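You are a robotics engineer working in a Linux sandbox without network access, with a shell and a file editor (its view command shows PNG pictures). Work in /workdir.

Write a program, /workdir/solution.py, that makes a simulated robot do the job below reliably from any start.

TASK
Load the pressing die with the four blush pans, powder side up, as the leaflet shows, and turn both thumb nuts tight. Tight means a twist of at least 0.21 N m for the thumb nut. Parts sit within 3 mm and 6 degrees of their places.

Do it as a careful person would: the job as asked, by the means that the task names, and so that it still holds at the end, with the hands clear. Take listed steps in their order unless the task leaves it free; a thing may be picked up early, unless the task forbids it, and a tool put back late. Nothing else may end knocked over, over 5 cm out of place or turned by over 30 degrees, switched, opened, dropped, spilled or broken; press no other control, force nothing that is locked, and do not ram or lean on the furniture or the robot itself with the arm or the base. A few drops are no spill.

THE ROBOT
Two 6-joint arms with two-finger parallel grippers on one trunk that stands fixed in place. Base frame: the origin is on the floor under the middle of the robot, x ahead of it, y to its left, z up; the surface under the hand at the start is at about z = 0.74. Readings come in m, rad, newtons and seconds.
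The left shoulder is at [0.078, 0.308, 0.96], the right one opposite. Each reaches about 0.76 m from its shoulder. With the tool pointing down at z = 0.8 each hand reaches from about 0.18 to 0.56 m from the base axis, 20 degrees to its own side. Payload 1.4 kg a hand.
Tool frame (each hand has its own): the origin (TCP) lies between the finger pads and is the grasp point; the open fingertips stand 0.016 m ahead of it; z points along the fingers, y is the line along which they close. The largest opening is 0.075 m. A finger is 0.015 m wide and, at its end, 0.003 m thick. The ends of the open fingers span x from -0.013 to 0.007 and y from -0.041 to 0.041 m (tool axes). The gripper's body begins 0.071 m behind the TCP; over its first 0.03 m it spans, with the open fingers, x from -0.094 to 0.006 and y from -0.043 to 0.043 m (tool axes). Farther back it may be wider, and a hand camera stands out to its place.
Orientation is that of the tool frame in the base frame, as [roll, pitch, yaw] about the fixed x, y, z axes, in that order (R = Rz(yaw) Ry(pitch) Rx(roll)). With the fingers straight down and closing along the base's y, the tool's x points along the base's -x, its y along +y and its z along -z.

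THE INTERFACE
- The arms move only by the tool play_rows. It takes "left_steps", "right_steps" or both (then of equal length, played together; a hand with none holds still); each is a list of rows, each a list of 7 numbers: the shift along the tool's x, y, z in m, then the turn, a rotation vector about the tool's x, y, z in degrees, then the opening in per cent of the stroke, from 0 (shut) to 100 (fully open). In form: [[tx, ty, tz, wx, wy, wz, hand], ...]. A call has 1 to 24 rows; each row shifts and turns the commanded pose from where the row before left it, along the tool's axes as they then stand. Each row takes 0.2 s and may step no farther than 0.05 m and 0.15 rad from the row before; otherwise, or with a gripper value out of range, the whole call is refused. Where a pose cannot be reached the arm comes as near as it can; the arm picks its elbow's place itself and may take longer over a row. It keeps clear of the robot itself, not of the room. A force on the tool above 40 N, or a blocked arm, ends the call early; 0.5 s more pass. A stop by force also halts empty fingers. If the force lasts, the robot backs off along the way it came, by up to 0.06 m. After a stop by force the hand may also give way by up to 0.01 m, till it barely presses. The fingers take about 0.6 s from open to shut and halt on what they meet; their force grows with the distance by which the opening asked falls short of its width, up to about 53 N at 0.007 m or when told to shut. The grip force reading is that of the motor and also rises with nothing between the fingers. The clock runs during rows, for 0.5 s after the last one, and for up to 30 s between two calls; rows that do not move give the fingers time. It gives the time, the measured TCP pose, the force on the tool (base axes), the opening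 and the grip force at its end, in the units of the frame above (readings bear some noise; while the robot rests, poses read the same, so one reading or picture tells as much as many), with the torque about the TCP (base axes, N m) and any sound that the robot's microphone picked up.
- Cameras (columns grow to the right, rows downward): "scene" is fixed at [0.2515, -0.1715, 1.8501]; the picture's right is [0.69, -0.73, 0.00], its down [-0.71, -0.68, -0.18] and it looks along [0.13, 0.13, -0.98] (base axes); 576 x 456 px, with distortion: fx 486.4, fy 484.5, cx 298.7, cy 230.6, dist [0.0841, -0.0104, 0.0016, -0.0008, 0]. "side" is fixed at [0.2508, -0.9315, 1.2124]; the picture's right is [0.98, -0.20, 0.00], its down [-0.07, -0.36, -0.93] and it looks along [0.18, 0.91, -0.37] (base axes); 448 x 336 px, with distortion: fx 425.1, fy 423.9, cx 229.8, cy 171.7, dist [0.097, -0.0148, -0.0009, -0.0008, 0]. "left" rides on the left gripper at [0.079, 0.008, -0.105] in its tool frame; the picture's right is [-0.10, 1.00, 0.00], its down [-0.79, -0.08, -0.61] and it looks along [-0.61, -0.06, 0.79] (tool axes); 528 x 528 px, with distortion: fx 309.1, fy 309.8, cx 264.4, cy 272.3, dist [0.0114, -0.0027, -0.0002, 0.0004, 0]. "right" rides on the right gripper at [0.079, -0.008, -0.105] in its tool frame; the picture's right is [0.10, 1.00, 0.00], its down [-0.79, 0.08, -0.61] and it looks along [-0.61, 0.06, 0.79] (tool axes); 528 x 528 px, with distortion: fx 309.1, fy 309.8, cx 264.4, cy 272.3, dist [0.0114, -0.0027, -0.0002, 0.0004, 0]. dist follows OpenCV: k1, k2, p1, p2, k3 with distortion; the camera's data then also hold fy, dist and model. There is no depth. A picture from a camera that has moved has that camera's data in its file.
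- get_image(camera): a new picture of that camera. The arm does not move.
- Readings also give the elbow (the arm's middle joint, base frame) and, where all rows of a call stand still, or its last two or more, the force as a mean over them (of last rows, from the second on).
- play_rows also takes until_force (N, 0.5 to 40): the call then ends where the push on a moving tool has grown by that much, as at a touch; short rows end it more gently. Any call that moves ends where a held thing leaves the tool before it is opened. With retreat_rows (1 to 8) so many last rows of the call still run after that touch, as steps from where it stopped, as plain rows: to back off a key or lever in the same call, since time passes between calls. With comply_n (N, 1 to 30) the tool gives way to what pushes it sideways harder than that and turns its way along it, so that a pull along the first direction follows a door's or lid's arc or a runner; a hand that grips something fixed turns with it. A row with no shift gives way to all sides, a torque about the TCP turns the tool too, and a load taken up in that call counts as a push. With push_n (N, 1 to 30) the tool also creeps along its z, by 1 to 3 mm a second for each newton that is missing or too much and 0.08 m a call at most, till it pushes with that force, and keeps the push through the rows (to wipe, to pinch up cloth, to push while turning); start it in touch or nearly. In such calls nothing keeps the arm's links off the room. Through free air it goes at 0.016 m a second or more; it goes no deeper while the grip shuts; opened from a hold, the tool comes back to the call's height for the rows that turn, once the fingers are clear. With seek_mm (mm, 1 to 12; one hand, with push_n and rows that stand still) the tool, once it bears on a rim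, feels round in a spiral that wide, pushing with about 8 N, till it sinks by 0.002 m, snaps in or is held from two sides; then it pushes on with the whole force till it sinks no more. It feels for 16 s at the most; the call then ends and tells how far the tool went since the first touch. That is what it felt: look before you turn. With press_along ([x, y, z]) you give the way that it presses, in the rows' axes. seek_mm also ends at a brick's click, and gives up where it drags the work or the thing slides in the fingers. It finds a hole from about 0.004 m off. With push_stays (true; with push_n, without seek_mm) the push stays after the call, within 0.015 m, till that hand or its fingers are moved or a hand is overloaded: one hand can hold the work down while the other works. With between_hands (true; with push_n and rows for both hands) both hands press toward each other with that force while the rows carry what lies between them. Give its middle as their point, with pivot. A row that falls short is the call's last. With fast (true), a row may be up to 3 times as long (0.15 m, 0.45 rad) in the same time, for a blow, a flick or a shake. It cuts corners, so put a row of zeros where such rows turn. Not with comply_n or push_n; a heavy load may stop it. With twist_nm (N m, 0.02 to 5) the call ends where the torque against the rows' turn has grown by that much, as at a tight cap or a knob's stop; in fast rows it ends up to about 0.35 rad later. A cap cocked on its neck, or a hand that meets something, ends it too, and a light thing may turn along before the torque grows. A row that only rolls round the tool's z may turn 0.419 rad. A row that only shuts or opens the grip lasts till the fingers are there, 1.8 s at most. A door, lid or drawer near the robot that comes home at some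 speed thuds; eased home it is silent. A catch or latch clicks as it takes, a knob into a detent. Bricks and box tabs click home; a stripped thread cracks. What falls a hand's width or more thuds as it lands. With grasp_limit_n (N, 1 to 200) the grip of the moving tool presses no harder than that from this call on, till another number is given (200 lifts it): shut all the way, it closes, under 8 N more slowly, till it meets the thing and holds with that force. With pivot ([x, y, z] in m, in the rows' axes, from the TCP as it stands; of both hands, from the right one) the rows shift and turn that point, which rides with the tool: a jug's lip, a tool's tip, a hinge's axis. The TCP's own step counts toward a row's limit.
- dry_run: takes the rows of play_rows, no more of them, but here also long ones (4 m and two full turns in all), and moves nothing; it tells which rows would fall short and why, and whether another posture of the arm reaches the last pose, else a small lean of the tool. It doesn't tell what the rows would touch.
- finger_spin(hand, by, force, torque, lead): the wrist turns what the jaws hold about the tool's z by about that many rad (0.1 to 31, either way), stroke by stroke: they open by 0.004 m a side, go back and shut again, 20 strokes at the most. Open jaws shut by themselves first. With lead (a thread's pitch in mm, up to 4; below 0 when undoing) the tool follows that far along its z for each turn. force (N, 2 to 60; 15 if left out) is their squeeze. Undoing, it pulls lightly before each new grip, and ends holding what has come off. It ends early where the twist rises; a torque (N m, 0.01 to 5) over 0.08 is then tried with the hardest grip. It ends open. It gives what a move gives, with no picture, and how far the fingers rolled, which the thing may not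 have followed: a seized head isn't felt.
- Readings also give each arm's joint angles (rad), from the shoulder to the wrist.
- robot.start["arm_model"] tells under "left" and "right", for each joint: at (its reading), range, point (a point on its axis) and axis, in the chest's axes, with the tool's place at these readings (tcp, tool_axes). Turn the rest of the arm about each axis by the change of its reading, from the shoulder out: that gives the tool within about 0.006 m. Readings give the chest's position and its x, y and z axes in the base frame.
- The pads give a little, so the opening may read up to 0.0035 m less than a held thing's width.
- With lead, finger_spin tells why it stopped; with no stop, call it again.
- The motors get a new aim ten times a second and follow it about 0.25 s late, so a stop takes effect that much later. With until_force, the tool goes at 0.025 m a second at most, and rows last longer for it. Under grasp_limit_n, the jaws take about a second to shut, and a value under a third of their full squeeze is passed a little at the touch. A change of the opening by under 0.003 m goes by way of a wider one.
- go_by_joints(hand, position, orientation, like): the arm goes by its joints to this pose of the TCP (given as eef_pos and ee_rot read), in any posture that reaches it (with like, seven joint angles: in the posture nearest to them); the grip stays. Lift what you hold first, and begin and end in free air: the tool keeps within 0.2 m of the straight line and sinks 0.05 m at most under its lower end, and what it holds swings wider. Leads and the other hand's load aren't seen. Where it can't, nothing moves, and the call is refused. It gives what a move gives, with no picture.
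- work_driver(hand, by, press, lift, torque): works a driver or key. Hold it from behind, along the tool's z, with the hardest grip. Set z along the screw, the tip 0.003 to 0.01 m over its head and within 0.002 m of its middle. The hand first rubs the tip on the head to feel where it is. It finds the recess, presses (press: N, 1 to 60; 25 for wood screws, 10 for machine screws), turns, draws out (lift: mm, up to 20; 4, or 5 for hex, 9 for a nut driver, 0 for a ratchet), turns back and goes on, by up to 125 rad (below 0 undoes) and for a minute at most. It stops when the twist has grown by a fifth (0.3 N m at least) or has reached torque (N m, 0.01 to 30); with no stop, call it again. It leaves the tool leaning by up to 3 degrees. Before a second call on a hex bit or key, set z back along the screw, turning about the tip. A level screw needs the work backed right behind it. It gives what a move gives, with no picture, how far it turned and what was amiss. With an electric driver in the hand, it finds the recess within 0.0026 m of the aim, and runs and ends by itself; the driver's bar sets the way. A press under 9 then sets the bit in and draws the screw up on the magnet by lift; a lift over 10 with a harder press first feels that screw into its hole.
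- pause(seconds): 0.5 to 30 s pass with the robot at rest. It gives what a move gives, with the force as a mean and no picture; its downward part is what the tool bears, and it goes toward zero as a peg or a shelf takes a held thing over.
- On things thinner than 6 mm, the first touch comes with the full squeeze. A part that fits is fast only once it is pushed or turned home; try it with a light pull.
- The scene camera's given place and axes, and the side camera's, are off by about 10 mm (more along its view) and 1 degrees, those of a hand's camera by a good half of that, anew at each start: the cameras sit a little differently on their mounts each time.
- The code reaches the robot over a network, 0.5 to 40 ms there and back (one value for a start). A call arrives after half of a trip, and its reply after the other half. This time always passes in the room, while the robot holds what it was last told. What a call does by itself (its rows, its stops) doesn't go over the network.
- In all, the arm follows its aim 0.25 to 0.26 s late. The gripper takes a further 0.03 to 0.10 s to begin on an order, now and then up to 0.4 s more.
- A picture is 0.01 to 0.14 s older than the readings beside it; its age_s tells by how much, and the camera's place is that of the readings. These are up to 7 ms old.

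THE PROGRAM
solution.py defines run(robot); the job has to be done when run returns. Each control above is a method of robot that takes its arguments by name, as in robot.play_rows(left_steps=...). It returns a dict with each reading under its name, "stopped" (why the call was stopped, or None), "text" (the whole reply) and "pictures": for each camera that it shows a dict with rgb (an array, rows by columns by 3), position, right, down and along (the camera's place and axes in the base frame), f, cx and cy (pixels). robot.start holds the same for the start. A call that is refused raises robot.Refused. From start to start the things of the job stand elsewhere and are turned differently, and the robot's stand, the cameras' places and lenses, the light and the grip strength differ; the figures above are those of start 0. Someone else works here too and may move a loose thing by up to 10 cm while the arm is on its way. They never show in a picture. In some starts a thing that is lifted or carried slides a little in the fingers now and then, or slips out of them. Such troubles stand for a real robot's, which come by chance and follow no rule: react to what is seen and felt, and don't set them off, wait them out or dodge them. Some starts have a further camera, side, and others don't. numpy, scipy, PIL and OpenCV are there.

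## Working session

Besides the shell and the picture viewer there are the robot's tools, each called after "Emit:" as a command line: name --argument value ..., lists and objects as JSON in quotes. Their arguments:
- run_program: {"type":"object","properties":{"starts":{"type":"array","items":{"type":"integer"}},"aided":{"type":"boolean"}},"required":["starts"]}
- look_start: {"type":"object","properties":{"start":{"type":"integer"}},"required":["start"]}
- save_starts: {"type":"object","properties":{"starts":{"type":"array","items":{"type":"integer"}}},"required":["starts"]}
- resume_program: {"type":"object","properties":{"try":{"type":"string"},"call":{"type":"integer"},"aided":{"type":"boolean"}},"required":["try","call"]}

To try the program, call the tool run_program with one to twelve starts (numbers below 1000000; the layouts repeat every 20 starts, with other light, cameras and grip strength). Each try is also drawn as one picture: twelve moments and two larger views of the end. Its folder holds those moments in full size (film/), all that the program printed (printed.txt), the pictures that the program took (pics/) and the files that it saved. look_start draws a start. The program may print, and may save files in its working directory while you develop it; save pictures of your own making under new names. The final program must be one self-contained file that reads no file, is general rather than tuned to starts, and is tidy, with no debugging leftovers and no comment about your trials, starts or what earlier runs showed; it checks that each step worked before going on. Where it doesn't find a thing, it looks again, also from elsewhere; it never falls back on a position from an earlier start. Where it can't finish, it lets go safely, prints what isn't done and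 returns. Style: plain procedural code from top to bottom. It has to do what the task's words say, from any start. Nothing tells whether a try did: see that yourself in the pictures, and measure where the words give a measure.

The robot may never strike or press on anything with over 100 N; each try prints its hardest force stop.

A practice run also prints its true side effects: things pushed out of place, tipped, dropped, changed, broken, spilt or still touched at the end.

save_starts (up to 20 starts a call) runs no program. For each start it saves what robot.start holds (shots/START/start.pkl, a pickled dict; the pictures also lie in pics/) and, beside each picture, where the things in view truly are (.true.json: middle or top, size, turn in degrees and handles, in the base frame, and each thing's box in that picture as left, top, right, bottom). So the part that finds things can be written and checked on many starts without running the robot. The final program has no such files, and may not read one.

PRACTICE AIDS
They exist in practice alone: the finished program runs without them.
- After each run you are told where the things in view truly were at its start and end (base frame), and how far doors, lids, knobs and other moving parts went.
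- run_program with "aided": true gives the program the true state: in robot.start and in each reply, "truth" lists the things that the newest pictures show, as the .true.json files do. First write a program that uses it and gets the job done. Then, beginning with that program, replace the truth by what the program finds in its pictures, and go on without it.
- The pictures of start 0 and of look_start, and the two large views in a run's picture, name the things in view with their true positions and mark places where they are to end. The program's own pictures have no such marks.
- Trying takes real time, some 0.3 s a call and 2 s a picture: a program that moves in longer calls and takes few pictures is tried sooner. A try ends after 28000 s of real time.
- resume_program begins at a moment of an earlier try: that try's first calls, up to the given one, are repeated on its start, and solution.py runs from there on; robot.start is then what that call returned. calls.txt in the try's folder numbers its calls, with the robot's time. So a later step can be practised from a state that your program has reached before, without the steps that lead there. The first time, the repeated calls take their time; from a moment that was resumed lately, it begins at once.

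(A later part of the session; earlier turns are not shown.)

```bash
cd /workdir && cat src/30_belief.py src/40_edges.py
```

```text
# ---------------------------------------------------------------- where things are
# One Kalman filter holds the errors of both arms, the mounts of the cameras and the pose of every part.
# A body is a dict; its pose "T" is given in its parent (a hand, the die), or in the base frame.

EYE = {"left": ([0.0793, 0.008, -0.1048], [-0.4962, -0.5479, 1.6013]), "right": ([0.0793, -0.008, -0.1048], [-0.5331, -0.4841, 1.4153])}
LINK_MASSES = np.array([1.2, 0.85, 0.46, 0.36, 0.7])
LEAST_SPARE = 0.0012
# An arm's errors: joint offsets, joint give per N m, shift and turn of its root, and a slow drift of the tool.
ARM_ERRORS = np.array([0] * 6 + [0, 0.6, 1.2, 4.5, 15, 15] + [0, 0, 0, 0, -17, 0] + [0] * 6) / 1000
ARM_SPREAD = np.array([15, 15, 15, 65, 20, 45] + [0.01, 0.5, 0.8, 3, 8, 8] + [20, 5, 5, 7, 8, 7] + [0.8] * 3 + [2.5] * 3) / 1000


def twisted(t):
    return pose(t[:3], turn(t[3:]))


def twist_of(T):
    return np.concatenate([T[:3, 3], turn_vector(T[:3, :3])])


def adjoint(T):
    A = np.zeros((6, 6))
    A[:3, :3] = A[3:, 3:] = T[:3, :3]
    A[:3, 3:] = np.cross(T[:3, 3], T[:3, :3].T).T
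    return A


def gravity_torques(hand, q):
    T, points, axes = forward(hand, q)
    middles = np.vstack([(points[1:4] + points[2:5]) / 2, points[4], apply(T, [-0.04, 0, -0.1])])
    carried = (np.arange(1, 6) >= np.arange(6)[:, None]) * LINK_MASSES
    lever = carried @ middles - carried.sum(1)[:, None] * points
    return 9.81 * (lever[:, 0] * axes[:, 1] - lever[:, 1] * axes[:, 0])


def root_error(arm):
    root = pose(arm_root(arm["hand"]))
    return root @ twisted(arm["errors"][12:18]) @ inverse(root)


def stretch(arm, points):
    """The line from shoulder to knuckle: its direction, the length it has to spare, and a measure of its error.

    The arm falls short along this line by that measure over the spare length."""
    line = points[3] - points[1]
    error = (apply(root_error(arm), points[3]) - points[3]) @ unit(line)
    return unit(line), UPPER_ARM + FOREARM - np.linalg.norm(line) + LEAST_SPARE, error * (error + 2 * LEAST_SPARE) / 4


def true_links(arm, q):
    """True tool pose, joint points and joint axes at these joint readings."""
    e, B = arm["errors"], root_error(arm)
    T, points, axes = forward(arm["hand"], q + e[:6] + e[6:12] * gravity_torques(arm["hand"], q))
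    way, spare, error = stretch(arm, points)
    return B @ shifted(T, -way * error / spare) @ twisted(e[18:]), apply(B, points), axes @ B[:3, :3].T


def readings_for(arm, T):
    """Joint readings that truly put the tool at T, and how far within the arm's range they lie (m; below zero, out of it)."""
    hand, e = arm["hand"], arm["errors"]
    T = inverse(root_error(arm)) @ T @ inverse(twisted(e[18:]))
    q, spare = joints_for(hand, T)
    way, _, error = stretch(arm, forward(hand, q)[1])
    spare, least = spare + LEAST_SPARE, 2 * np.sqrt(max(error, 0))
    kept = max((max(spare, least) + np.sqrt(max(spare, least) ** 2 - 4 * error + 1e-12)) / 2, 2 * LEAST_SPARE)
    q = joints_for(hand, shifted(T, (spare - kept) * way))[0] - e[:6]
    q = q - e[6:12] * gravity_torques(hand, q)
    return q, min(spare - max(least, 0.002) - 0.005, 0.2 * (np.minimum(q - JOINT_LOW, JOINT_HIGH - q).min() - 0.04))


def place(body):
    return body["T"] if body["parent"] is None else place(body["parent"]) @ body["T"]


def add_body(world, kind, T, spread, parent=None):
    n = len(world["P"])
    body = {"kind": kind, "T": T, "parent": parent, "slot": slice(n, n + len(spread)), "known": False, "lead": 0.0,
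            "times put down": 0, "times given up": 0}
    world["P"] = block_diag(world["P"], np.diag(np.square(spread)))
    world["bodies"].append(body)
    return body


def new_world(robot):
    start = robot.start
    world = {"robot": robot, "P": np.zeros((0, 0)), "bodies": [], "cameras": {}, "grey": {}, "random": np.random.default_rng(0),
             "failed grasps": [], "working": None}
    for hand in HANDS:
        arm = world[hand] = add_body(world, "arm", None, ARM_SPREAD)
        arm.update(hand=hand, errors=ARM_ERRORS.copy(), q=joints_for(hand, read_pose(start, hand))[0], aim=read_pose(start, hand),
                   opening=100.0, load=None)
        world["cameras"][hand] = add_body(world, "camera", pose(EYE[hand][0], turn(EYE[hand][1])), [0.005, 0.005, 0.009] + [0.025] * 3, arm)
    world["cameras"]["scene"] = add_body(world, "camera", stated_pose(start["pictures"]["scene"]), [0.012, 0.012, 0.025] + [0.018] * 3)
    take_readings(world, start)
    for hand in HANDS:
        G = (adjoint(inverse(world[hand]["T"])) @ sensitivity(world, world[hand]))[:3]
        absorb(world, G, np.zeros((3, 3)), np.diag(1 / np.square([0.003, 0.006, 0.003])), np.zeros(3))
    kinds = ["board", "die", *PLATES, "tray"] + [kind for kind, count in SMALL_PARTS.items() for _ in range(count)]
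    world["things"] = [add_body(world, kind, pose(), [1.0] * 6) for kind in kinds]
    world.update({thing["kind"]: thing for thing in world["things"] if thing["kind"] not in SMALL_PARTS})
    return world


def read_pose(reply, hand):
    return pose(reply[hand + "_eef_pos"], Rotation.from_euler("xyz", reply[hand + "_ee_rot"]).as_matrix())


def take_readings(world, reply):
    """Follow the arms; the farther one has moved, the less is known of its drift."""
    world["reply"], P = reply, world["P"]
    for hand in HANDS:
        arm = world[hand]
        q = joints_for(hand, read_pose(reply, hand))[0]
        kept = np.exp(-np.linalg.norm(q - arm["q"]) / 0.8)
        drift = slice(arm["slot"].stop - 6, arm["slot"].stop)
        P[drift] *= kept
        P[:, drift] *= kept
        P[drift, drift] += (1 - kept ** 2) * np.diag(ARM_SPREAD[18:] ** 2)
        arm["errors"][18:] *= kept
        arm.update(q=q, read=read_pose(reply, hand), gap=reply[hand + "_finger_gap"], T=true_links(arm, q)[0],
                   force=np.array(reply.get(hand + "_mean force", reply[hand + "_wrist_force"])))


def sensitivity(world, body):
    """How the body moves in the base frame with each number of the filter."""
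    J = np.zeros((6, len(world["P"]))) if body["parent"] is None else sensitivity(world, body["parent"])
    if body["kind"] == "arm":
        T, points, axes = true_links(body, body["q"])
        joints = np.vstack([np.cross(points, axes).T, axes.T])
        J[:, body["slot"]] = np.hstack([joints, joints * gravity_torques(body["hand"], body["q"]),
                                        adjoint(pose(arm_root(body["hand"]))), adjoint(T)])
    else:
        J[:, body["slot"]] = adjoint(place(body))
    return J


def relative_sensitivity(world, bodies, viewer):
    J = sensitivity(world, viewer)
    return np.vstack([adjoint(inverse(place(body))) @ (sensitivity(world, body) - J) for body in bodies])


def nudge(world, change):
    for body in world["bodies"]:
        if body["kind"] == "arm":
            body["errors"] = body["errors"] + change[body["slot"]]
            body["T"] = true_links(body, body["q"])[0]
        else:
            body["T"] = body["T"] @ twisted(change[body["slot"]])


def absorb(world, G, floor, H, pull):
    """Kalman update with a measurement of G x that has the information H and a systematic error of covariance floor."""
    PG = world["P"] @ G.T
    gain = PG @ np.linalg.inv(np.eye(len(G)) + H @ (G @ PG + floor))
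    nudge(world, gain @ pull)
    P = world["P"] - gain @ H @ PG.T
    world["P"] = (P + P.T) / 2


def set_body(world, body, T, spread, parent=None, seen_from=None):
    """Start a body afresh at T; when a camera has seen it there, it shares that camera's error."""
    body.update(T=T if parent is None else inverse(place(parent)) @ T, parent=parent, known=True)
    rows = np.zeros((6, len(world["P"])))
    if seen_from is not None:
        rows = adjoint(inverse(T)) @ (sensitivity(world, seen_from) - (0 if parent is None else sensitivity(world, parent)))
    replace_rows(world, body, rows)
    loosen(world, body, spread)


def replace_rows(world, body, rows):
    F = np.eye(len(world["P"]))
    F[body["slot"]] = rows
    world["P"] = F @ world["P"] @ F.T


def attach(world, body, parent):
    """From now on the body moves with this parent (None: with nothing)."""
    T, J = place(body), sensitivity(world, body)
    body.update(T=T if parent is None else inverse(place(parent)) @ T, parent=parent)
    replace_rows(world, body, adjoint(inverse(T)) @ (J - (0 if parent is None else sensitivity(world, parent))))


def loosen(world, body, spread):
    """The body may have moved by about so much, along and about its own axes."""
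    last = slice(body["slot"].stop - 6, body["slot"].stop)
    world["P"][last, last] += np.diag(np.square(spread))


def pin(world, body, T, spread, to=None):
    """Take in that the body lies at T, within so much along and about its own axes."""
    G = relative_sensitivity(world, [body], to or world["board"])
    H = np.diag(1 / np.square(spread))
    absorb(world, G, np.zeros((6, 6)), H, H @ twist_of(inverse(place(body)) @ T))


def lying_about(world, without=()):
    """The known things that no hand holds."""
    return [thing for thing in world["things"] if thing["known"] and not any(thing is other for other in without)
            and not any(thing is world[hand]["load"] for hand in HANDS)]


def ground_height(world, xy, without=()):
    """Height of what lies level beneath these points, the posts aside."""
    z = np.full(xy.shape[:-1], TABLE)
    for thing in lying_about(world, without):
        T = place(thing)
        if thing["kind"] not in SMALL_PARTS and thing["kind"] != "tray":
            local = (xy - T[:2, 3]) @ T[:2, :2]
            if np.all(np.abs(local) < HALF[thing["kind"]][:2], axis=-1).any():
                for solid in SHAPES[thing["kind"]][:2]:
                    z = np.where(outside_flat(solid, local, False) < 0, np.maximum(z, T[2, 3] + solid["z"][1]), z)
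    return z


def before_leaflet(world, points):
    """How far points lie before or beside the leaflet, which leans back behind the board."""
    x, y, z = np.moveaxis(apply(inverse(place(world["board"])), points), -1, 0)
    return np.maximum(0.163 + 0.35 * z - x, np.abs(y) - 0.2)


def at_rest(world, thing, T):
    """The pose lowered or raised till the thing rests on what is beneath it."""
    points = apply(T, SURFACE[thing["kind"]])
    return shifted(T, UP * np.max(ground_height(world, points[:, :2], [thing]) - points[:, 2]))


# ---------------------------------------------------------------- fitting the parts' edges to a picture

def arm_blocks(arm, q, gap):
    """An arm as convex blocks in the base frame: fingers, housing, then links."""
    T, points, _ = true_links(arm, q)
    blocks = [apply(T, block) for block in finger_blocks(gap) + housing_blocks(gap)]
    for a, b in zip(points[1:4], points[2:5]):
        along = unit(b - a)
        across = unit(np.cross(points[3] - points[0], UP))
        frame = pose(a, np.column_stack([across, np.cross(along, across), along]))
        blocks.append(apply(frame, corners((-0.045, 0.045), (-0.042, 0.042), (-0.035, np.linalg.norm(b - a) + 0.035))))
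    return blocks


def new_shot(world, name, picture):
    shot = {"name": name, "camera": world["cameras"][name], "rgb": np.asarray(picture["rgb"], np.float32), "lens": lens_of(picture)}
    mask_robot(world, shot)
    return shot


def mask_robot(world, shot):
    """Note for each pixel how near the robot itself is, where it shows."""
    to_camera = inverse(place(shot["camera"]))
    depth = np.full(shot["rgb"].shape[:2], 9.0, np.float32)
    patches = []
    for hand in HANDS:
        blocks = arm_blocks(world[hand], world[hand]["q"], world[hand]["gap"])
        for block in blocks[:-5] if hand == shot["name"] else blocks:
            points = skin(apply(to_camera, block), 0.02)
            points = points[points[:, 2] > 0.01]
            if len(points) > 2:
                patches.append((points[:, 2].min(), cv2.convexHull(np.round(project(shot["lens"], points)).astype(np.int32))))
    for near, hull in sorted(patches, key=lambda patch: -patch[0]):
        cv2.fillConvexPoly(depth, hull, float(near))
    shot.update(robot=cv2.erode(depth, np.ones((7, 7))), maps={})


def unhidden(world, eye, points, without):
    """Which points of the base frame no thing hides from the eye."""
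    starts = points + 0.003 * (eye - points) / np.linalg.norm(eye - points, axis=1)[:, None]
    seen = np.ones(len(points), bool)
    for other in world["things"]:
        if other["known"] and not any(other is body for body in without) and seen.any():
            back = inverse(place(other))
            for solid in SHAPES[other["kind"]]:
                if solid["z"][1] - solid["z"][0] > 0.001:
                    grow = -0.001 if other["kind"] == "board" else 0.0005
                    seen[seen] = ~hidden_by(solid, apply(back, starts[seen]), apply(back, eye), grow)
    return seen


def in_sight(world, shot, points, without=()):
    """Which points of the base frame the picture shows."""
    C = place(shot["camera"])
    local = apply(inverse(C), points)
    pixels = project(shot["lens"], local).astype(int)
    seen = (local[:, 2] > 0.03) & (pixels > 3).all(1) & (pixels < np.array(shot["robot"].shape[::-1]) - 4).all(1)
    seen[seen] = shot["robot"][pixels[seen, 1], pixels[seen, 0]] > local[seen, 2] + 0.01
    seen[seen] = unhidden(world, C[:3, 3], points[seen], without)
    return seen


def own_edges(shot, kind, T):
    rows, seen = edges_of(SHAPES[kind], apply(inverse(T), place(shot["camera"])[:3, 3]))
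    return rows[seen]


def visible_edges(world, shot, body, T):
    if body["kind"] == "arm":
        return finger_edges(body["gap"])
    rows = own_edges(shot, body["kind"], T)
    return rows[in_sight(world, shot, apply(T, rows[:, :3]), [body])]


def edge_pixels(lens, M, rows):
    """Pixel, direction, normal and length in the picture of each edge sample."""
    pixels = project(lens, apply(M, rows[:, :3]))
    along = 10 * (project(lens, apply(M, rows[:, :3] + 0.1 * rows[:, 3:6])) - pixels)
    length = np.linalg.norm(along, axis=1) + 1e-9
    along /= length[:, None]
    return pixels, along, along[:, ::-1] * [1, -1], length


def pixel_rates(lens, M, points):
    """How the pixels of a body's points move with its twist."""
    local = apply(M, points)
    D = np.stack([project(lens, local + 1e-5 * axis) - project(lens, local) for axis in M[:3, :3].T], -1) / 1e-5
    return np.concatenate([D, np.cross(points[:, None], D)], -1)


def edges_across(rgb, pixels, along, normal, reach):
    """Offsets and strengths of the colour steps on each sample's normal."""
    steps = np.arange(-reach - 1.5, reach + 1.51, 0.5)
    line = pixels[:, None] + steps[None, :, None] * normal[:, None]
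    colours = sum(sample(rgb, line + k * along[:, None]) for k in (-1.2, 0, 1.2)) / 3
    slope = np.linalg.norm(colours[:, 4:] - colours[:, :-4] + colours[:, 3:-1] - colours[:, 1:-3], axis=2) / 2
    before, here, after = slope[:, :-2], slope[:, 1:-1], slope[:, 2:]
    peak = (here > before) & (here >= after) & (here > 6) & (here > 0.25 * here.max(1, keepdims=True))
    return steps[3:-3] + peak * 0.25 * (before - after) / np.minimum(before - 2 * here + after, -1e-6), peak * here


def fit_edges(shot, items, prior, reaches):
    """Fit bodies, given as (edge rows, pose), to the picture.

    Gives their twists, the information and the pull for the filter, and the share of each outline that was found."""
    to_camera, twists = inverse(place(shot["camera"])), np.zeros((len(items), 6))
    for reach in reaches:
        found = []
        for (rows, T), twist in zip(items, twists):
            M = to_camera @ T @ twisted(twist)
            pixels, along, normal, length = edge_pixels(shot["lens"], M, rows)
            offsets, strengths = edges_across(shot["rgb"], pixels, along, normal, reach)
            rates = np.einsum("mi,mij->mj", normal, pixel_rates(shot["lens"], M, rows[:, :3]))
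            found.append((rates, offsets + (rates @ twist)[:, None], strengths, rows[:, 6] * np.minimum(length / 2, 2)))
        for slack in np.geomspace(reach / 2, max(reach / 6, 0.6), 5):
            blocks, pulls, shares = [], [], []
            for (rates, offsets, strengths, weights), twist in zip(found, twists):
                misses = offsets - (rates @ twist)[:, None]
                best = np.arange(len(rates)), np.argmax(np.sqrt(strengths) / (1 + (misses / slack / 2) ** 2), 1)
                clear = strengths[best] ** 2 / (strengths[best] ** 2 + 15 ** 2)
                w = weights * clear / (1 + (misses[best] / slack) ** 2) ** 2
                blocks.append(rates.T @ (rates * w[:, None]))
                pulls.append(rates.T @ (w * offsets[best]))
                shares.append(np.average((np.abs(misses[best]) < 0.9) & (clear > 0), weights=weights))
            H, pull = block_diag(*blocks), np.concatenate(pulls)
            twists = (prior @ np.linalg.solve(np.eye(len(H)) + H @ prior, pull)).reshape(-1, 6)
    return twists, H, pull, np.array(shares)


def error_floor(shot, body):
    """The error that one picture of a body has, however many edges it shows."""
    to_eye = apply(inverse(place(body)), place(shot["camera"])[:3, 3])
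    size = 0.03 if body["kind"] == "arm" else min(HALF[body["kind"]].max(), 0.08)
    across = (0.5 if body["kind"] == "board" else 0.15) * np.linalg.norm(to_eye) / shot["lens"][0]
    depth = max(across / size, 0.02 * (body["kind"] in SMALL_PARTS)) * to_eye
    return block_diag(across ** 2 * np.eye(3) + np.outer(depth, depth), (across / size) ** 2 * np.eye(3))


def misfit(world, shot, thing, T, spread):
    """By how many pixels a thing's outline lies off the pose T, and the share of it that was found."""
    rows = visible_edges(world, shot, thing, T)
    if len(rows) < 14:
        return 0.0, 0.0
    twists, _, _, shares = fit_edges(shot, [(rows, T)], np.diag(np.square(spread)), (5, 3, 2.5))
    M = inverse(place(shot["camera"])) @ T
    view = unit(inverse(M)[:3, 3])
    twists[0, :3] -= np.clip(twists[0, :3] @ view, -0.004, 0.004) * view
    pixels, _, normal, _ = edge_pixels(shot["lens"], M, rows)
    moved = np.sum(normal * (project(shot["lens"], apply(M @ twisted(twists[0]), rows[:, :3])) - pixels), 1)
    return np.percentile(np.abs(moved), 90), shares[0]


def measure(world, shot, bodies, reaches=(4, 2.5), enough=0.5, overall=0.0):
    """Update the filter from those bodies whose outline is found to a large enough share, if that of all together is too."""
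    items = [(visible_edges(world, shot, body, place(body)), place(body)) for body in bodies]
    for body in bodies:  #dbg
        body["match"] = None  #dbg
    keep = [k for k, (rows, _) in enumerate(items) if len(rows) >= 14]
    while keep:
        G = relative_sensitivity(world, [bodies[k] for k in keep], shot["camera"])
        floor = block_diag(*[error_floor(shot, bodies[k]) for k in keep])
        _, H, pull, shares = fit_edges(shot, [items[k] for k in keep], G @ world["P"] @ G.T + floor, reaches)
        for k, share in zip(keep, shares):  #dbg
            bodies[k]["match"] = share  #dbg
        if np.average(shares, weights=[len(items[k][0]) for k in keep]) < overall:
            break
        if shares.min() >= enough:
            absorb(world, G, floor, H, pull)
            return True
        keep = [k for k, share in zip(keep, shares) if share >= enough]
    return False
```

```bash
cd /workdir && cat src/45_search.py
```

```text
# ---------------------------------------------------------------- searching a picture

# Ranges of warmth (red over blue), pinkness and brightness, as logarithms against the grey of the board.
COLOURS = {
    "board": ((-0.2, 0.19), (-0.14, 0.14), (-0.6, 0.45)),
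    "arm": ((-9, 9), (-9, 9), (-9, -0.65)),
    "tray": ((-9, 0.3), (-9, 0.3), (-9, -0.5)),
    "nest plate": ((-0.15, 0.2), (-0.12, 0.12), (0.2, 9)),
    "guide plate": ((-9, -0.35), (-9, 9), (-9, 9)),
    "pressure bar": ((0.5, 9), (0.6, 9), (-9, 9)),
    "blush pan": ((0.12, 0.75), (0.14, 0.58), (-0.7, 9)),
    "brass punch": ((0.6, 9), (-9, 0.13), (-1.2, 9)),
    "thrust collar": ((0.06, 0.27), (-0.12, 0.06), (-0.45, 9)),
    "thumb nut": ((-0.25, 0.45), (-0.2, 0.2), (-9, -0.42)),
}
TURNS, MARGIN = 8, 48
UPENDED = np.diag([1.0, -1.0, -1.0, 1.0])


def colour_map(world, shot, rgb, kind):
    """How much each pixel looks like a kind of part, from 0 to 1."""
    r, g, b = cv2.split(np.log((rgb + 6) / world["grey"].get(shot["name"], np.float32([137, 135, 130]))))
    fit = 1.0
    for value, (low, high), soft in zip((r - b, r - g + 0.56 * (b - g), g), COLOURS[kind], (0.08, 0.08, 0.2)):
        fit = fit * np.clip(0.5 + np.minimum(value - low, high - value) / soft, 0, 1)
    if kind == "brass punch":
        fit = np.maximum(fit, (g > 0.38) & (g - b > 0.12) & (r - g < 0.5 * (g - b)))
    return fit


def edge_maps(rgb):
    """For each direction, where the picture has an edge across it."""
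    gx, gy = cv2.Sobel(rgb, -1, 1, 0) / 4, cv2.Sobel(rgb, -1, 0, 1) / 4
    xx, xy, yy = [np.einsum("ijk,ijk->ij", a, b) for a, b in ((gx, gx), (gx, gy), (gy, gy))]
    power = xx + yy + 1e-3
    clear = power / (cv2.dilate(power, np.ones((3, 3))) + 16 ** 2)
    maps = []
    for a in np.arange(TURNS) * np.pi / TURNS:
        c, s = float(np.cos(a)), float(np.sin(a))
        m = clear * np.square(np.square((c * c * xx + 2 * c * s * xy + s * s * yy) / power))
        maps.append(2 * (cv2.GaussianBlur(m, (0, 0), 0.8) - cv2.blur(m, (13, 13))))
    return maps


def evidence(world, shot, shrink):
    """Edge and colour maps of the shrunk picture, with an empty margin."""
    if shrink not in shot["maps"]:
        height, width = np.array(shot["robot"].shape) // shrink
        rgb = cv2.resize(shot["rgb"][:height * shrink, :width * shrink], (width, height), interpolation=cv2.INTER_AREA)
        colours = [cv2.GaussianBlur(colour_map(world, shot, rgb, kind), (0, 0), 0.7) - 0.5 for kind in COLOURS]
        free = shot["robot"][shrink // 2::shrink, shrink // 2::shrink][:height, :width] > 8
        shot["maps"][shrink] = np.pad(np.float32(edge_maps(rgb) + colours) * free, ((0, 0), (MARGIN, MARGIN), (MARGIN, MARGIN)))
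    return shot["maps"][shrink]


def pattern(shot, kind, T, edges):
    """What a body should look like, in its own axes: point, tangent, weight and colour (-1 for an edge)."""
    view = unit(apply(inverse(T), place(shot["camera"])[:3, 3]))
    weights = edges[:, 6] * np.linalg.norm(np.cross(edges[:, 3:6], view), axis=1)
    rows = [np.column_stack([edges[:, :6], weights / max(weights.sum(), 1e-9), -np.ones(len(edges))])]
    if kind in SMALL_PARTS:
        points = SURFACE[kind][SURFACE[kind][:, 2] > (0.004 if kind == "blush pan" else -1)]
        middle, first = np.array([0, 0, 0.005 if kind == "blush pan" else 0]), unit(np.cross(view, [0.01, 0, 1]))
        ways = np.array([np.cos(a) * first + np.sin(a) * np.cross(view, first) for a in np.arange(20) * np.pi / 10])
        rim = points[np.argmax(points @ ways.T, 0)] - middle
        inside, around = middle + np.vstack([0.55 * rim, 0.8 * rim]), middle + rim + 0.004 * ways
    elif kind == "arm":
        inward = np.sign(-edges[::2, :1] * edges[::2, 1:2]) * [0, 0.002, 0]
        inside, around = edges[::2, :3] + inward, edges[::2, :3] - inward
    elif kind in COLOURS:
        solid = SHAPES[kind][0]
        rim = slab(solid["half"], solid["z"], rims=(0, 1), gap=solid["half"].sum() / 12)["rim"]
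        out = np.cross(rim[:, 3:6], UP) / np.linalg.norm(rim[:, 3:6], axis=1)[:, None] * solid["half"].min()
        inside, around = rim[:, :3] - 0.16 * out, rim[:, :3] + 0.16 * out + 0.006 * out / solid["half"].min() - [0, 0, 0.006]
    else:
        return rows[0]
    shown = np.clip(4 * view[2], 0, 1) if kind == "blush pan" else 1.0
    for points, sign in ((inside, shown), (around, -shown)):
        rows.append(np.hstack([points, np.tile([0, 0, 0, sign / len(points), list(COLOURS).index(kind)], (len(points), 1))]))
    return np.vstack(rows)


def slide(world, shot, rows, M, shrink, reach):
    """Best score of a pattern within so many pixels of where the pose M (in the camera's axes) puts it, and its pixels there."""
    maps, reach = evidence(world, shot, shrink), min(int(round(reach / shrink)), MARGIN // 2)
    pixels, _, normal, _ = edge_pixels(shot["lens"], M, rows)
    layer = np.where(rows[:, 7] < 0, np.round(np.arctan2(normal[:, 1], normal[:, 0]) * TURNS / np.pi) % TURNS, TURNS + rows[:, 7]).astype(int)
    corner = np.round((pixels + 0.5) / shrink - 0.5).astype(int) + MARGIN - reach
    windows = np.lib.stride_tricks.sliding_window_view(maps, (2 * reach + 1,) * 2, (1, 2))
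    ok = (corner >= 0).all(1) & (corner < windows.shape[2:0:-1]).all(1) & (apply(M, rows[:, :3])[:, 2] > 0.03)
    scores = np.tensordot(np.float32(rows[ok, 6]), windows[layer[ok], corner[ok, 1], corner[ok, 0]], 1)
    row, column = np.unravel_index(np.argmax(scores), scores.shape)
    return float(scores[row, column]), shrink * np.array([column - reach, row - reach])


def likeness(world, shot, thing, T, reach=0.0):
    """Score of a thing at this pose, or within so many metres of it in the picture, from what isn't hidden of it."""
    M, rows = inverse(place(shot["camera"])) @ T, pattern(shot, thing["kind"], T, own_edges(shot, thing["kind"], T))
    seen = in_sight(world, shot, apply(T, rows[:, :3]), [thing, world["board"]])
    if seen.sum() < 14:
        return 0.0
    shown = max(np.average(seen, weights=np.abs(rows[:, 6])), 0.4) ** (1.0 if thing["kind"] == "tray" else 0.5)
    return slide(world, shot, rows[seen], M, 1, reach * shot["lens"][0] / np.linalg.norm(M[:3, 3]))[0] / shown


def twist_for_shift(shot, rows, M, shift, prior):
    """The likeliest twist that moves a pattern by these pixels."""
    pixels = project(shot["lens"], apply(M, rows[:, :3]))
    near = np.argsort(np.linalg.norm(pixels - shot["lens"][2:4], axis=1))[:max(len(rows) // 2, 10)]
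    rates = pixel_rates(shot["lens"], M, rows[near, :3]).reshape(-1, 6)
    return prior @ np.linalg.solve(np.eye(6) + rates.T @ rates @ prior / len(near), rates.T @ np.tile(shift, len(near)) / len(near))


def lock_on(world, shot, bodies, tries=150):
    """Move a rigid group of bodies onto its image, from as far off as the filter allows."""
    C, T = place(shot["camera"]), place(bodies[0])
    patterns, edges = [], []
    for body in bodies:
        D = inverse(T) @ place(body)
        own = finger_edges(body["gap"]) if body["kind"] == "arm" else own_edges(shot, body["kind"], place(body))[::1 + (len(bodies) > 1)]
        for rows, pile in ((pattern(shot, body["kind"], place(body), own), patterns), (own, edges)):
            rows = rows[unhidden(world, C[:3, 3], apply(place(body), rows[:, :3]), [body, world["board"]])]
            pile.append(np.hstack([apply(D, rows[:, :3]), rows[:, 3:6] @ D[:3, :3].T, rows[:, 6:]]))
    rows, edges = np.vstack(patterns), np.vstack(edges)
    local = apply(inverse(C) @ T, rows[:, :3])
    rows = rows[np.abs(local[:, :2]).max(1) < local[:, 2]]
    if len(rows) < 14:
        return False
    G = relative_sensitivity(world, bodies[:1], shot["camera"])
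    prior = G @ world["P"] @ G.T + 1e-10 * np.eye(6)
    rates = pixel_rates(shot["lens"], inverse(C) @ T, rows[:, :3])
    spread = np.median(np.sqrt(np.einsum("mij,jk,mik->m", rates, prior, rates)))
    poses, scale = [T], 1.0
    information = np.linalg.inv(prior + np.diag([0.002] * 3 + [0.004] * 3) ** 2)

    def oddness(guess):
        twist = twist_of(inverse(T) @ guess)
        return twist @ information @ twist

    while True:
        shrink, tried = int(np.clip(round(spread * scale / 7), 1, 6)), []
        for k, twist in enumerate(world["random"].multivariate_normal(np.zeros(6), prior * scale ** 2, tries)):
            guess = poses[k % len(poses)] @ twisted(twist * (k >= len(poses)))
            score, shift = slide(world, shot, rows, inverse(C) @ guess, shrink, 3 * spread * scale)
            guess = guess @ twisted(twist_for_shift(shot, rows, inverse(C) @ guess, shift, prior))
            tried.append((score - 0.004 * oddness(guess), guess))
        poses = [guess for _, guess in sorted(tried, key=lambda entry: -entry[0])[:6]]
        scale *= 0.5
        if spread * scale < 3.5 and scale < 0.5:
            break
    fits = []
    for guess in poses:
        shown = edges if bodies[0]["kind"] == "arm" else edges[in_sight(world, shot, apply(guess, edges[:, :3]), world["things"])]
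        if len(shown) >= 14:
            twists, _, _, shares = fit_edges(shot, [(shown, guess)], prior / 4, (6, 4, 2.5))
            guess = guess @ twisted(twists[0])
            fits.append((slide(world, shot, rows, inverse(C) @ guess, 1, 0)[0] - 0.002 * oddness(guess), shares[0], guess))
    _, share, best = max(fits, key=lambda fit: fit[0], default=(0, 0, T))
    for _ in range(3 if share > 0.45 else 0):
        G = relative_sensitivity(world, bodies[:1], shot["camera"])
        miss = twist_of(inverse(place(bodies[0])) @ place(shot["camera"]) @ inverse(C) @ best)
        nudge(world, world["P"] @ G.T @ np.linalg.solve(G @ world["P"] @ G.T + 1e-8 * np.eye(6), miss))
    return share > 0.45


def find_again(world, shot, bodies, **options):
    """Lock on to bodies and measure them; if that fails, everything stays as it was."""
    before = [(body, body["T"], body.get("errors")) for body in world["bodies"]]
    if lock_on(world, shot, bodies) and measure(world, shot, bodies, **options):
        return True
    for body, T, errors in before:
        body.update(T=T, errors=errors)
    return False


def learn_grey(world, shot):
    """Take the board's colour as this camera's grey."""
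    points = apply(place(world["board"]), corners(np.linspace(-0.13, 0.13, 14), np.linspace(-0.29, 0.29, 30), [0.001]))
    points = points[in_sight(world, shot, points)]
    if len(points) > 40:
        pixels = project(shot["lens"], apply(inverse(place(shot["camera"])), points))
        world["grey"][shot["name"]] = np.median(sample(shot["rgb"], pixels), 0) + 6
        shot["maps"] = {}


def on_sight_line(shot, point, z):
    eye = place(shot["camera"])[:3, 3]
    return eye + (point - eye) * (z - eye[2]) / min(point[2] - eye[2], -1e-3)


def spots(world, shot, kind, count):
    """The places where the picture, seen from above, has a patch like this kind of part; for a plate also its direction."""
    step, half = 0.002, HALF[kind]
    xs, ys = np.arange(0.15, 0.9, step), np.arange(-0.66, 0.66, step)
    points = np.stack(np.broadcast_arrays(xs[:, None], ys, TABLE + 0.008 + 1.5 * half[2] + 0.01 * (kind in PLATES)), -1)
    local = apply(inverse(place(shot["camera"])), points)
    pixels = project(shot["lens"], local)
    seen = (local[..., 2] > 0.03) & (sample(np.pad(shot["robot"][1:-1, 1:-1], 1), pixels) > 8)
    seen &= (np.linalg.norm(local, axis=-1) < 0.5) | (shot["name"] not in HANDS) | (kind not in SMALL_PARTS)
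    for share in (0, 0.1, 0.25, 0.5):
        seen &= before_leaflet(world, points + share * (place(shot["camera"])[:3, 3] - points)) > 0
    rgb = sample(cv2.GaussianBlur(shot["rgb"], (0, 0), 0.6), pixels)
    colour = np.float32(np.where(seen, colour_map(world, shot, rgb, kind), 0.4 * (kind == "tray")))
    span = np.arange(-int(1.6 * half.max() / step) - 2, int(1.6 * half.max() / step) + 3) * step
    xy = np.stack(np.meshgrid(span, span, indexing="ij"), -1)
    yaws, scores = [0.0] if kind in SMALL_PARTS else np.arange(0, np.pi, 10 * DEG), []
    for yaw in yaws:
        off = outside_flat(SHAPES[kind][0], xy @ turn(UP * yaw)[:2, :2], kind != "thumb nut")
        inside, around = np.float32(off < -0.001), np.float32((off > 0.001) & (off < 0.009))
        scores.append(cv2.filter2D(colour, -1, inside / inside.sum() - around / around.sum()))
    if kind in SMALL_PARTS:
        ring = np.exp(-(off / 0.0015) ** 2)
        layer = np.round(np.arctan2(xy[..., 0], xy[..., 1]) * TURNS / np.pi) % TURNS
        parts = [cv2.filter2D(m * seen, -1, np.float32(ring * (layer == k) / ring[layer == k].sum())) for k, m in enumerate(edge_maps(rgb))]
        scores[0] = scores[0] + np.sort(parts, 0)[:5].mean(0)
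    score, found = np.max(scores, 0), []
    for _ in range(count):
        i, j = np.unravel_index(np.argmax(score), score.shape)
        if score[i, j] < 0.22:
            break
        found.append((points[i, j], yaws[np.argmax([s[i, j] for s in scores])]))
        cv2.circle(score, (int(j), int(i)), int(1.6 * half[0] / step), 0, -1)
    return found


def resting_poses(world, shot, thing, point, yaw):
    """The ways a thing seen at this point can lie."""
    kind, half = thing["kind"], HALF[thing["kind"]]
    if kind not in SMALL_PARTS:
        ground = at_rest(world, thing, pose(point, turn(UP * yaw)))[2, 3]
        return [pose(on_sight_line(shot, point, ground + lift), turn(UP * (yaw + a * DEG)))
                for lift in ((0, 0.008) if kind in PLATES else (0,)) for a in np.arange(-7.5, 8, 1.5)]
    ring = np.array([[np.cos(a), np.sin(a)] for a in np.arange(12) * np.pi / 6])
    heights = np.round(ground_height(world, point[:2] + np.vstack([0.01 * ring, 0.03 * ring]), [thing]), 3)
    levels = np.unique(heights)
    ways = [(0, 0, level) for level in levels] + [(180, 0, level) for level in levels if kind != "thrust collar"]
    ways += [(90, a, level) for level in levels for a in range(0, 180 if kind == "thrust collar" else 360, 20)]
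    ways += [(tilt, a, level) for level in levels[:-1] for tilt in (18, 32, 48, 62) for a in range(0, 360, 30)
             if heights[12 + a // 30] <= level < heights[12 + (a // 30 + 6) % 12]]
    poses = []
    for tilt, toward, level in ways:
        R = turn(UP * toward * DEG) @ turn([0, tilt * DEG, 0])
        poses.append(pose(on_sight_line(shot, point, level - (SURFACE[kind] @ R[2]).min()), R))
    return poses


def usualness(world, thing, T):
    """Bonus for a pose: plates mostly lie on their rails; small parts stand upright, or stay as they were seen, with the same end up."""
    if thing["kind"] not in SMALL_PARTS:
        return 0.12 * (T[2, 3] - at_rest(world, thing, T)[2, 3] > 0.004)
    alike = T[:3, 2] @ place(thing)[:3, 2] if thing["known"] and apart(T, place(thing))[0] < 0.012 else 0.0
    return 0.12 - thing["lead"] * (alike < 0) if abs(alike) > 0.9 else 0.12 * (T[2, 2] > 0.99)


def polish(world, shot, thing, T, reach):
    """Fit a resting pose to the picture; gives its score and the pose."""
    share = 0.0
    for _ in range(2):
        edges = visible_edges(world, shot, thing, T)
        if len(edges) >= 14:
            (twist,), _, _, (share,) = fit_edges(shot, [(edges, T)], resting_spread(thing["kind"], T), (reach,))
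            T = T @ twisted(twist)
    score = likeness(world, shot, thing, T) + usualness(world, thing, T)
    if thing["kind"] in SMALL_PARTS:
        sunk = [at_rest(world, thing, shifted(T, d))[2, 3] - T[2, 3] for d in corners((-0.003, 0.003), (-0.003, 0.003), [0])]
        score += 0.4 * (share - 0.75) - 30 * np.clip(max(min(sunk), -max(sunk)) - 0.002, 0, 0.008)
    return score, T


def recognise(world, shot, thing, point, yaw=0.0, expected=()):
    """Score and pose of the resting thing that best explains the picture around a point, and its lead over the other way up."""
    kind, C = thing["kind"], place(shot["camera"])
    per_metre = shot["lens"][0] / np.linalg.norm(point - C[:3, 3])
    shrink, tried = int(np.clip(round(0.0011 * per_metre), 1, 3)), []
    for T in resting_poses(world, shot, thing, point, yaw):
        rows = pattern(shot, kind, T, own_edges(shot, kind, T))
        score, shift = slide(world, shot, rows, inverse(C) @ T, shrink, 0.012 * per_metre)
        way = C[:3, :3] @ sight_lines(shot["lens"], project(shot["lens"], apply(inverse(C), T[:3, 3])) + shift)[0]
        T = pose(on_sight_line(shot, C[:3, 3] + way, T[2, 3]), T[:3, :3])
        tried.append((score + usualness(world, thing, T), T))
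    poses = [T for _, T in sorted(tried, key=lambda entry: -entry[0])[:8]] + list(expected)
    ends = [max((polish(world, shot, thing, T, 1.5 + shrink) for T in poses), key=lambda entry: entry[0])]
    if kind in SMALL_PARTS and kind != "thrust collar":
        ends.append(polish(world, shot, thing, ends[0][1] @ UPENDED, 1.5 + shrink))
    return *max(ends, key=lambda entry: entry[0]), min(abs(ends[0][0] - ends[-1][0]), 0.25)


def resting_spread(kind, T):
    """Covariance of a resting thing's twist: it keeps its height, and its tilt unless it leans on something."""
    level = abs(T[2, 2]) > 0.99
    tilt = 0.003 if level else 0.02 if abs(T[2, 2]) < 0.1 else 0.15
    spread = np.array([0.004, 0.004, 0.004 if kind in PLATES else 0.0005 if level else 0.001, tilt, tilt, 0.03 if level else 0.15])
    R = block_diag(T[:3, :3], T[:3, :3])
    return R.T @ np.diag(spread ** 2) @ R


def adopt(world, shot, thing, score, T, lead):
    """Enter a recognised thing in the filter."""
    set_body(world, thing, T, np.zeros(6), seen_from=world["board"])
    sharp = shot["lens"][0] / np.linalg.norm(T[:3, 3] - place(shot["camera"])[:3, 3])
    thing.update(score=score, sharpness=sharp, lead=lead * min(sharp / 1200, 1))
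    world["P"][thing["slot"], thing["slot"]] += resting_spread(thing["kind"], T)
    measure(world, shot, [thing], (2.5,), 0.3)


def free_spot(world, point, thing):
    """Whether no other known part accounts for this point."""
    return all(outside(SHAPES[other["kind"]][0], apply(inverse(place(other)), point)) > 0.004
               for other in world["things"] if other["known"] and other is not thing and other["kind"] in SMALL_PARTS)


def score_needed(world, kind, T):
    """The plates' holes, the die, the label and the rails look somewhat like small parts, so a find there has to be a plain one."""
    xy = apply(inverse(place(world["board"])), T[:3, 3])[:2]
    around = T[:2, 3] + corners((-0.006, 0.006), (-0.006, 0.006), [0])[:, :2]
    if kind in SMALL_PARTS and (outside_flat(SHAPES["board"][1], xy) < 0.003 or ground_height(world, around).max() > BOARD_TOP + 0.003):
        return 1.35
    return 1.2 if kind in SMALL_PARTS and min(outside_flat(rail, xy) for rail in RAILS) < 0.008 else 0.95


def find_missing(world, shot, kinds):
    """Look through a whole picture for the things of these kinds that are missing, or were seen only faintly."""
    for kind in kinds:
        open_ones = [thing for thing in world["things"] if thing["kind"] == kind and not (thing["known"] and thing["score"] > 1.2)]
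        if open_ones:
            open_ones.sort(key=lambda thing: -thing["score"] if thing["known"] else 0)
            places = spots(world, shot, kind, 2 * SMALL_PARTS.get(kind, 0) + 4)
            found = [recognise(world, shot, open_ones[-1], point, yaw) for point, yaw in places if free_spot(world, point, open_ones[-1])]
            for score, T, lead in sorted(found, key=lambda entry: -entry[0]):
                if open_ones and score > 0.95 and score > score_needed(world, kind, T) and free_spot(world, T[:3, 3], open_ones[-1]):
                    thing = open_ones.pop()
                    if not thing["known"] or score > thing["score"]:
                        print("found", kind, round(score, 2), (T[:3, 3] * 1000).round(), T[:3, 2].round(2))  #dbg
                        adopt(world, shot, thing, score, T, lead)


def find_board(world, shot):
    """Find the board anywhere in front of the robot, with the die on its middle."""
    board, die = world["board"], world["die"]
    set_body(world, board, pose([0.5, 0.0, BOARD_TOP]), [0.06, 0.12, 1e-4, 1e-4, 1e-4, 0.08])
    set_body(world, die, place(board) @ pose([-0.005, 0, 0]), [0.002, 0.002, 1e-4, 1e-4, 1e-4, 0.015], seen_from=board)
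    found = find_again(world, shot, [board, die], enough=0.4)
    board["known"] = die["known"] = found
    if found:
        learn_grey(world, shot)
    return found
```

```bash
cd /workdir && cat src/50_motion.py src/55_look.py
```

```text
# ---------------------------------------------------------------- moving the arms

@functools.lru_cache(maxsize=None)
def gripper_points(gap):
    blocks = finger_blocks(gap)
    return np.vstack([skin(block, 0.004 if k % 5 < 2 else 0.012) for k, block in enumerate(blocks)]
                     + [skin(block, 0.01) for block in housing_blocks(gap)])


def room(world, points, without=(), floor=True):
    """Least distance of points from the things about, the leaflet behind the board, the robot's stand and (if floor) table and board."""
    least = min(before_leaflet(world, points).min() if world["board"]["known"] else 1.0,
                np.maximum(points[:, 0] - 0.14, points[:, 2] - 0.9).min(), points[:, 2].min() - TABLE if floor else 1.0, 0.04)
    points = points[points[:, 2] < 0.93]
    for thing in lying_about(world, without):
        local = apply(inverse(place(thing)), points)
        local = local[(np.abs(local[:, :2]) < HALF[thing["kind"]][:2] + max(least, 0)).all(1)]
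        for solid in SHAPES[thing["kind"]] if floor or thing["kind"] != "board" else RAILS:
            low = local[local[:, 2] < solid["z"][1] + max(least, 0)]
            if len(low):
                least = min(least, outside(solid, low).min())
    return least


def between_arms(world, hand, points):
    """Least distance of points from the other arm."""
    other = world[HANDS[hand == "left"]]
    cloud = np.vstack([skin(block, 0.025) for block in arm_blocks(other, other["q"], other["gap"])])
    if other["load"] is not None:
        cloud = np.vstack([cloud, apply(place(other["load"]), SURFACE[other["load"]["kind"]])])
    return cKDTree(cloud).query(points, distance_upper_bound=0.1)[0].min()


def play(world, hand, path, hold=0, **options):
    """Lead an arm's aim through joint readings; gives why it was stopped, or None."""
    arm = world[hand]
    poses = [arm["aim"]]
    for T in [forward(hand, q)[0] for q in path]:
        distance, angle = apart(poses[-1], T)
        count = int(max(distance / 0.048, angle / 0.145)) + 1
        poses += [blend(poses[-1], T, (k + 1) / count) for k in range(count)]
    poses += poses[-1:] * hold
    for first in range(0, len(poses) - 1, 24):
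        part = poses[first:first + 25]
        steps = [twist_of(inverse(A) @ B) for A, B in zip(part, part[1:])]
        rows = [[*map(float, step[:3]), *map(float, step[3:] / DEG), arm["opening"]] for step in steps]
        try:
            reply = world["robot"].play_rows(**{hand + "_steps": rows}, **options)
        except world["robot"].Refused as refusal:
            print("A move was refused:", refusal)
            return "refused"
        take_readings(world, reply)
        arm["aim"] = part[-1]
        if reply["stopped"]:
            print("stopped", reply["stopped"][:100])  #dbg
            if "left the tool" in reply["stopped"] and arm["load"] is not None:
                lose(world, hand)
            arm["aim"] = arm["read"]
            return reply["stopped"]
    return None


def aimed_joints(arm):
    return joints_for(arm["hand"], arm["aim"])[0]


def glide(world, hand, T, step=0.008, hold=0, **options):
    """Move the tool in a straight line to the true pose T."""
    arm = world[hand]
    A = true_links(arm, aimed_joints(arm))[0]
    distance, angle = apart(A, T)
    count = int(max(distance, angle / 6, abs(readings_for(arm, T)[0][2] - aimed_joints(arm)[2]) / 6) / step) + 1
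    return play(world, hand, [readings_for(arm, blend(A, T, (k + 1) / count))[0] for k in range(count)], hold, **options)


def allow_for_lag(arm, share=0.5):
    """In free air, what the tool lacks to its aim is sag and friction; the next moves make up for a share of it."""
    arm["aim"] = blend(arm["aim"], arm["read"], share)


def float_to(world, hand, T, step=0.008):
    """Glide to a pose in free air and come to rest there."""
    glide(world, hand, T, step, hold=1)
    allow_for_lag(world[hand])


def settle(world, hand, T, within=0.0008, tries=3):
    for _ in range(tries):
        if apart(world[hand]["T"], T)[0] < within or apart(world[hand]["aim"], world[hand]["read"])[0] > 0.005:
            break
        allow_for_lag(world[hand], 0.7)
        glide(world, hand, T, 0.001)


def swing_path(hand, stops, pace):
    """Joint readings along the stops, starting and ending gently."""
    stops = np.array(stops)
    dense = np.vstack([stops[:1]] + [np.linspace(a, b, 13)[1:] for a, b in zip(stops, stops[1:])])
    poses = [forward(hand, q)[0] for q in dense]
    length = np.cumsum([0] + [max(np.array(apart(A, B)) / [1, 3]) + 1e-9 for A, B in zip(poses, poses[1:])])
    count = int(length[-1] / pace) + 3
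    speed = np.minimum(np.minimum(np.arange(count), np.arange(count)[::-1]) + 0.7, 2.7)
    return np.column_stack([np.interp(length[-1] * np.cumsum(speed) / speed.sum(), length, joint) for joint in dense.T])


def raised(arm, T, z):
    """Joint readings for a pose lifted to this height, drawn toward the shoulder as far as the reach needs."""
    inward = unit((arm_root(arm["hand"]) - T[:3, 3]) * [1, 1, 0])
    for back in np.arange(0, 0.2, 0.005):
        q, spare = readings_for(arm, shifted(T, UP * max(z - T[2, 3], 0) + back * inward))
        if spare > 0:
            return q
    return np.clip(readings_for(arm, shifted(T, UP * max(z - T[2, 3], 0)))[0], JOINT_LOW + [0.05, 0.05, 0.55, 0.05, 0.05, 0.05], JOINT_HIGH - 0.05)


def travel(world, hand, T):
    """Take the tool to the true pose T by the lowest way that is clear; False if there is none, or the arm was stopped."""
    arm = world[hand]
    load, start, goal = arm["load"], aimed_joints(arm), raised(arm, T, 0)
    points = gripper_points(round(max(arm["gap"], arm["opening"] * STROKE / 100), 3))[::2]
    if load is not None:
        points = np.vstack([points, apply(load["T"], SURFACE[load["kind"]][::2])])
    ends = [true_links(arm, q)[0] for q in (arm["q"], goal)]
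    at_ends = [room(world, apply(E, points)) for E in ends]
    for z in (0, 0.8, 0.82, 0.85, 0.88, 0.91, 0.95, 1.0):
        stops = [start, raised(arm, ends[0], z), raised(arm, ends[1], z), goal]
        poses = [true_links(arm, q)[0] for q in swing_path(hand, stops, 0.012)]
        needed = [min(0.016, *(min(free - 0.002, 0.004) + 0.2 * np.hypot(*(E - P)[:2, 3]) for free, E in zip(at_ends, ends))) for P in poses]
        if all(room(world, apply(P, points)) > need for P, need in zip(poses, needed)):
            path = swing_path(hand, stops, 0.04 if load is None else 0.025)
            swept = [skin(block, 0.04) for q in path[::2] for block in arm_blocks(arm, q, arm["gap"])[-7:]]
            if between_arms(world, hand, np.vstack(swept + [apply(P, points[::20]) for P in poses])) > 0.02:
                stopped = play(world, hand, path, hold=2)
                allow_for_lag(arm)
                return not stopped
    print("no way", hand, T[:3, 3], at_ends)  #dbg
    return False


def set_opening(world, hand, gap):
    world[hand]["opening"] = float(np.clip(100 * gap / STROKE, 0, 100))


def open_to(world, hand, gap, **options):
    set_opening(world, hand, gap)
    play(world, hand, [], hold=4, **options)


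def park(world, hand):
    """Swing an arm out to its side, clear of the other one and of the scene camera's view."""
    T = pose([0.2, 0.54 * SIDE[hand], 1.0], tool_axes(50 * DEG * SIDE[hand], 0))
    return apart(world[hand]["T"], T)[0] < 0.04 or travel(world, hand, T)


# ---------------------------------------------------------------- looking

# Tool poses from which a hand's camera overlooks its side of the table: x, y, z, heading, lean, opening.
OUTLOOKS = [(0.44, 0.16, 0.94, -10, 12, 0.075), (0.48, 0.3, 0.92, -35, 20, 0.04), (0.53, 0.22, 0.91, 0, 28, 0.015),
            (0.44, 0.02, 0.91, 25, 22, 0.075), (0.3, 0.14, 0.94, -10, 0, 0.015), (0.4, 0.36, 1.02, 0, 8, 0.075)]


def doubt(world, shot, body):
    """By how many pixels a body may lie off its expected place in the picture."""
    G = relative_sensitivity(world, [body], shot["camera"])
    M = inverse(place(shot["camera"])) @ place(body)
    points = apply(inverse(M), corners((-0.1, 0.1), (-0.1, 0.05), [0.22])) if body["kind"] == "board" else SURFACE[body["kind"]][::20]
    rates = pixel_rates(shot["lens"], M, points)
    return np.median(np.sqrt(np.einsum("mij,jk,mik->m", rates, G @ world["P"] @ G.T, rates)))


def find_fingers(world, shot):
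    """Learn from its own fingers how a hand's camera is mounted."""
    arm = world[shot["name"]]
    if not arm["known"]:
        shot["robot"][:] = 9.0
        arm["known"] = find_again(world, shot, [arm], enough=0.8)
        mask_robot(world, shot)
    elif arm["load"] is None:
        measure(world, shot, [arm], enough=0.7)


def look(world, name, without=()):
    """Take a picture, and learn from the board, the die and the plates in it where its camera is."""
    for again in (False, True):
        if again and name in HANDS:
            play(world, name, [], hold=2)
        shot = new_shot(world, name, world["robot"].get_image(camera=name)["pictures"][name])
        if name in HANDS:
            loosen(world, world[name], (1 + 5 * again) * np.array([0.0005] * 3 + [0.0015] * 3))
            find_fingers(world, shot)
        if not world["board"]["known"]:
            shot["placed"] = find_board(world, shot)
            break
        marks = [thing for thing in lying_about(world, without) if thing["kind"] in ("board", "die", *PLATES)]
        dd = doubt(world, shot, world["board"])  #dbg
        fit = measure if doubt(world, shot, world["board"]) < 4.5 and not again else find_again
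        shot["placed"] = any(fit(world, shot, some, reaches=(7, 4, 2.5), overall=0.55) for some in [marks] + again * [marks[:2]])
        print("look", name, "doubt %.1f" % dd, [(b["kind"][:3], None if b.get("match") is None else round(float(b["match"]), 2)) for b in marks])  #dbg
        if shot["placed"] or sum(len(visible_edges(world, shot, mark, place(mark))) for mark in marks) < 60:
            break
        print("unplaced", name, again)  #dbg
    if shot["placed"]:
        learn_grey(world, shot)
    return shot


def sharpness(world, shot, thing):
    """Pixels per metre with which the picture shows a thing; 0 if much of it is hidden, or a pan's powder."""
    T = place(thing)
    eye = apply(inverse(T), place(shot["camera"])[:3, 3])
    seen = in_sight(world, shot, apply(T, own_edges(shot, thing["kind"], T)[:, :3]), [thing])
    return shot["lens"][0] / np.linalg.norm(eye) if seen.mean() > 0.8 and (thing["kind"] != "blush pan" or unit(eye)[2] > 0.3) else 0.0


def spun_toward(T, way):
    """The pose turned about its own z, so that its x points as near as it can along this way."""
    local = way @ T[:3, :3]
    return T @ pose(R=turn(UP * np.arctan2(local[1], local[0])))


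def review(world, shot, thing):
    """Recognise a thing anew where it is thought to lie; it counts as missing if it isn't there."""
    before = place(thing)
    if thing["kind"] in PLATES and measure(world, shot, [thing], (6, 4, 2.5), 0.6):
        return True
    score, T, lead = recognise(world, shot, thing, before[:3, 3], np.arctan2(before[1, 0], before[0, 0]), [before])
    print("review", thing["kind"], round(score, 2), (T[:3, 3] * 1000).round(1), T[:3, 2].round(2), round(lead, 2))  #dbg
    thing["known"] = score > 0.85 and score > score_needed(world, thing["kind"], T) - 0.1
    if thing["known"]:
        adopt(world, shot, thing, score, spun_toward(T, before[:3, 0]) if thing["kind"] in SMALL_PARTS else T, lead)
    return thing["known"]


def take_stock(world, shot):
    """Note what a picture shows of the loose things: those it shows better than before, or not in their place, and missing ones."""
    if shot["placed"]:
        for thing in lying_about(world):
            if thing["kind"] in (*SMALL_PARTS, *PLATES) and thing["parent"] is None:
                sharp = sharpness(world, shot, thing)
                if sharp > 1.3 * thing["sharpness"] or sharp > 700 * (shot["name"] in HANDS) and likeness(world, shot, thing, place(thing), 0.002) < 0.6:
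                    review(world, shot, thing)
        find_missing(world, shot, [*PLATES, "tray", *SMALL_PARTS])


def look_over(world, hand, k):
    """Look over the table from an outlook; several of them also show how this arm and its camera err."""
    x, y, z, heading, lean, gap = OUTLOOKS[k]
    set_opening(world, hand, gap)
    T = pose([x, y * SIDE[hand], z], tool_axes(heading * DEG * SIDE[hand], lean * DEG))
    return look(world, hand) if travel(world, hand, T) else None


def viewpoint(world, hand, point, distance):
    """A free tool pose from which the hand's camera looks down on a point; None if there is none."""
    arm, out, options = world[hand], point - arm_root(hand), []
    for heading, lean, farther in itertools.product(np.arange(-90, 91, 15) * DEG, np.arange(-5, 46, 10) * DEG, (0, 0.03, 0.07, 0.12)):
        R = tool_axes(np.arctan2(out[1], out[0]) + heading, lean)
        T = pose(point - R @ apply(world["cameras"][hand]["T"], (distance + farther) * unit([0, -0.42, 1])), R)
        if readings_for(arm, T)[1] > 0.003:
            options.append((abs(heading) + 2 * abs(lean - 15 * DEG) + 15 * farther, T))
    for _, T in sorted(options, key=lambda option: option[0]):
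        body = np.vstack([skin(block, 0.03) for block in arm_blocks(arm, readings_for(arm, T)[0], arm["gap"])])
        if grip_room(world, T, arm["gap"], ()) > 0.015 and between_arms(world, hand, body) > 0.03:
            return T
    return None


def look_at(world, hand, point, without=(), distance=0.2):
    T = viewpoint(world, hand, point, distance)
    return look(world, hand, without) if T is not None and travel(world, hand, T) else None
```

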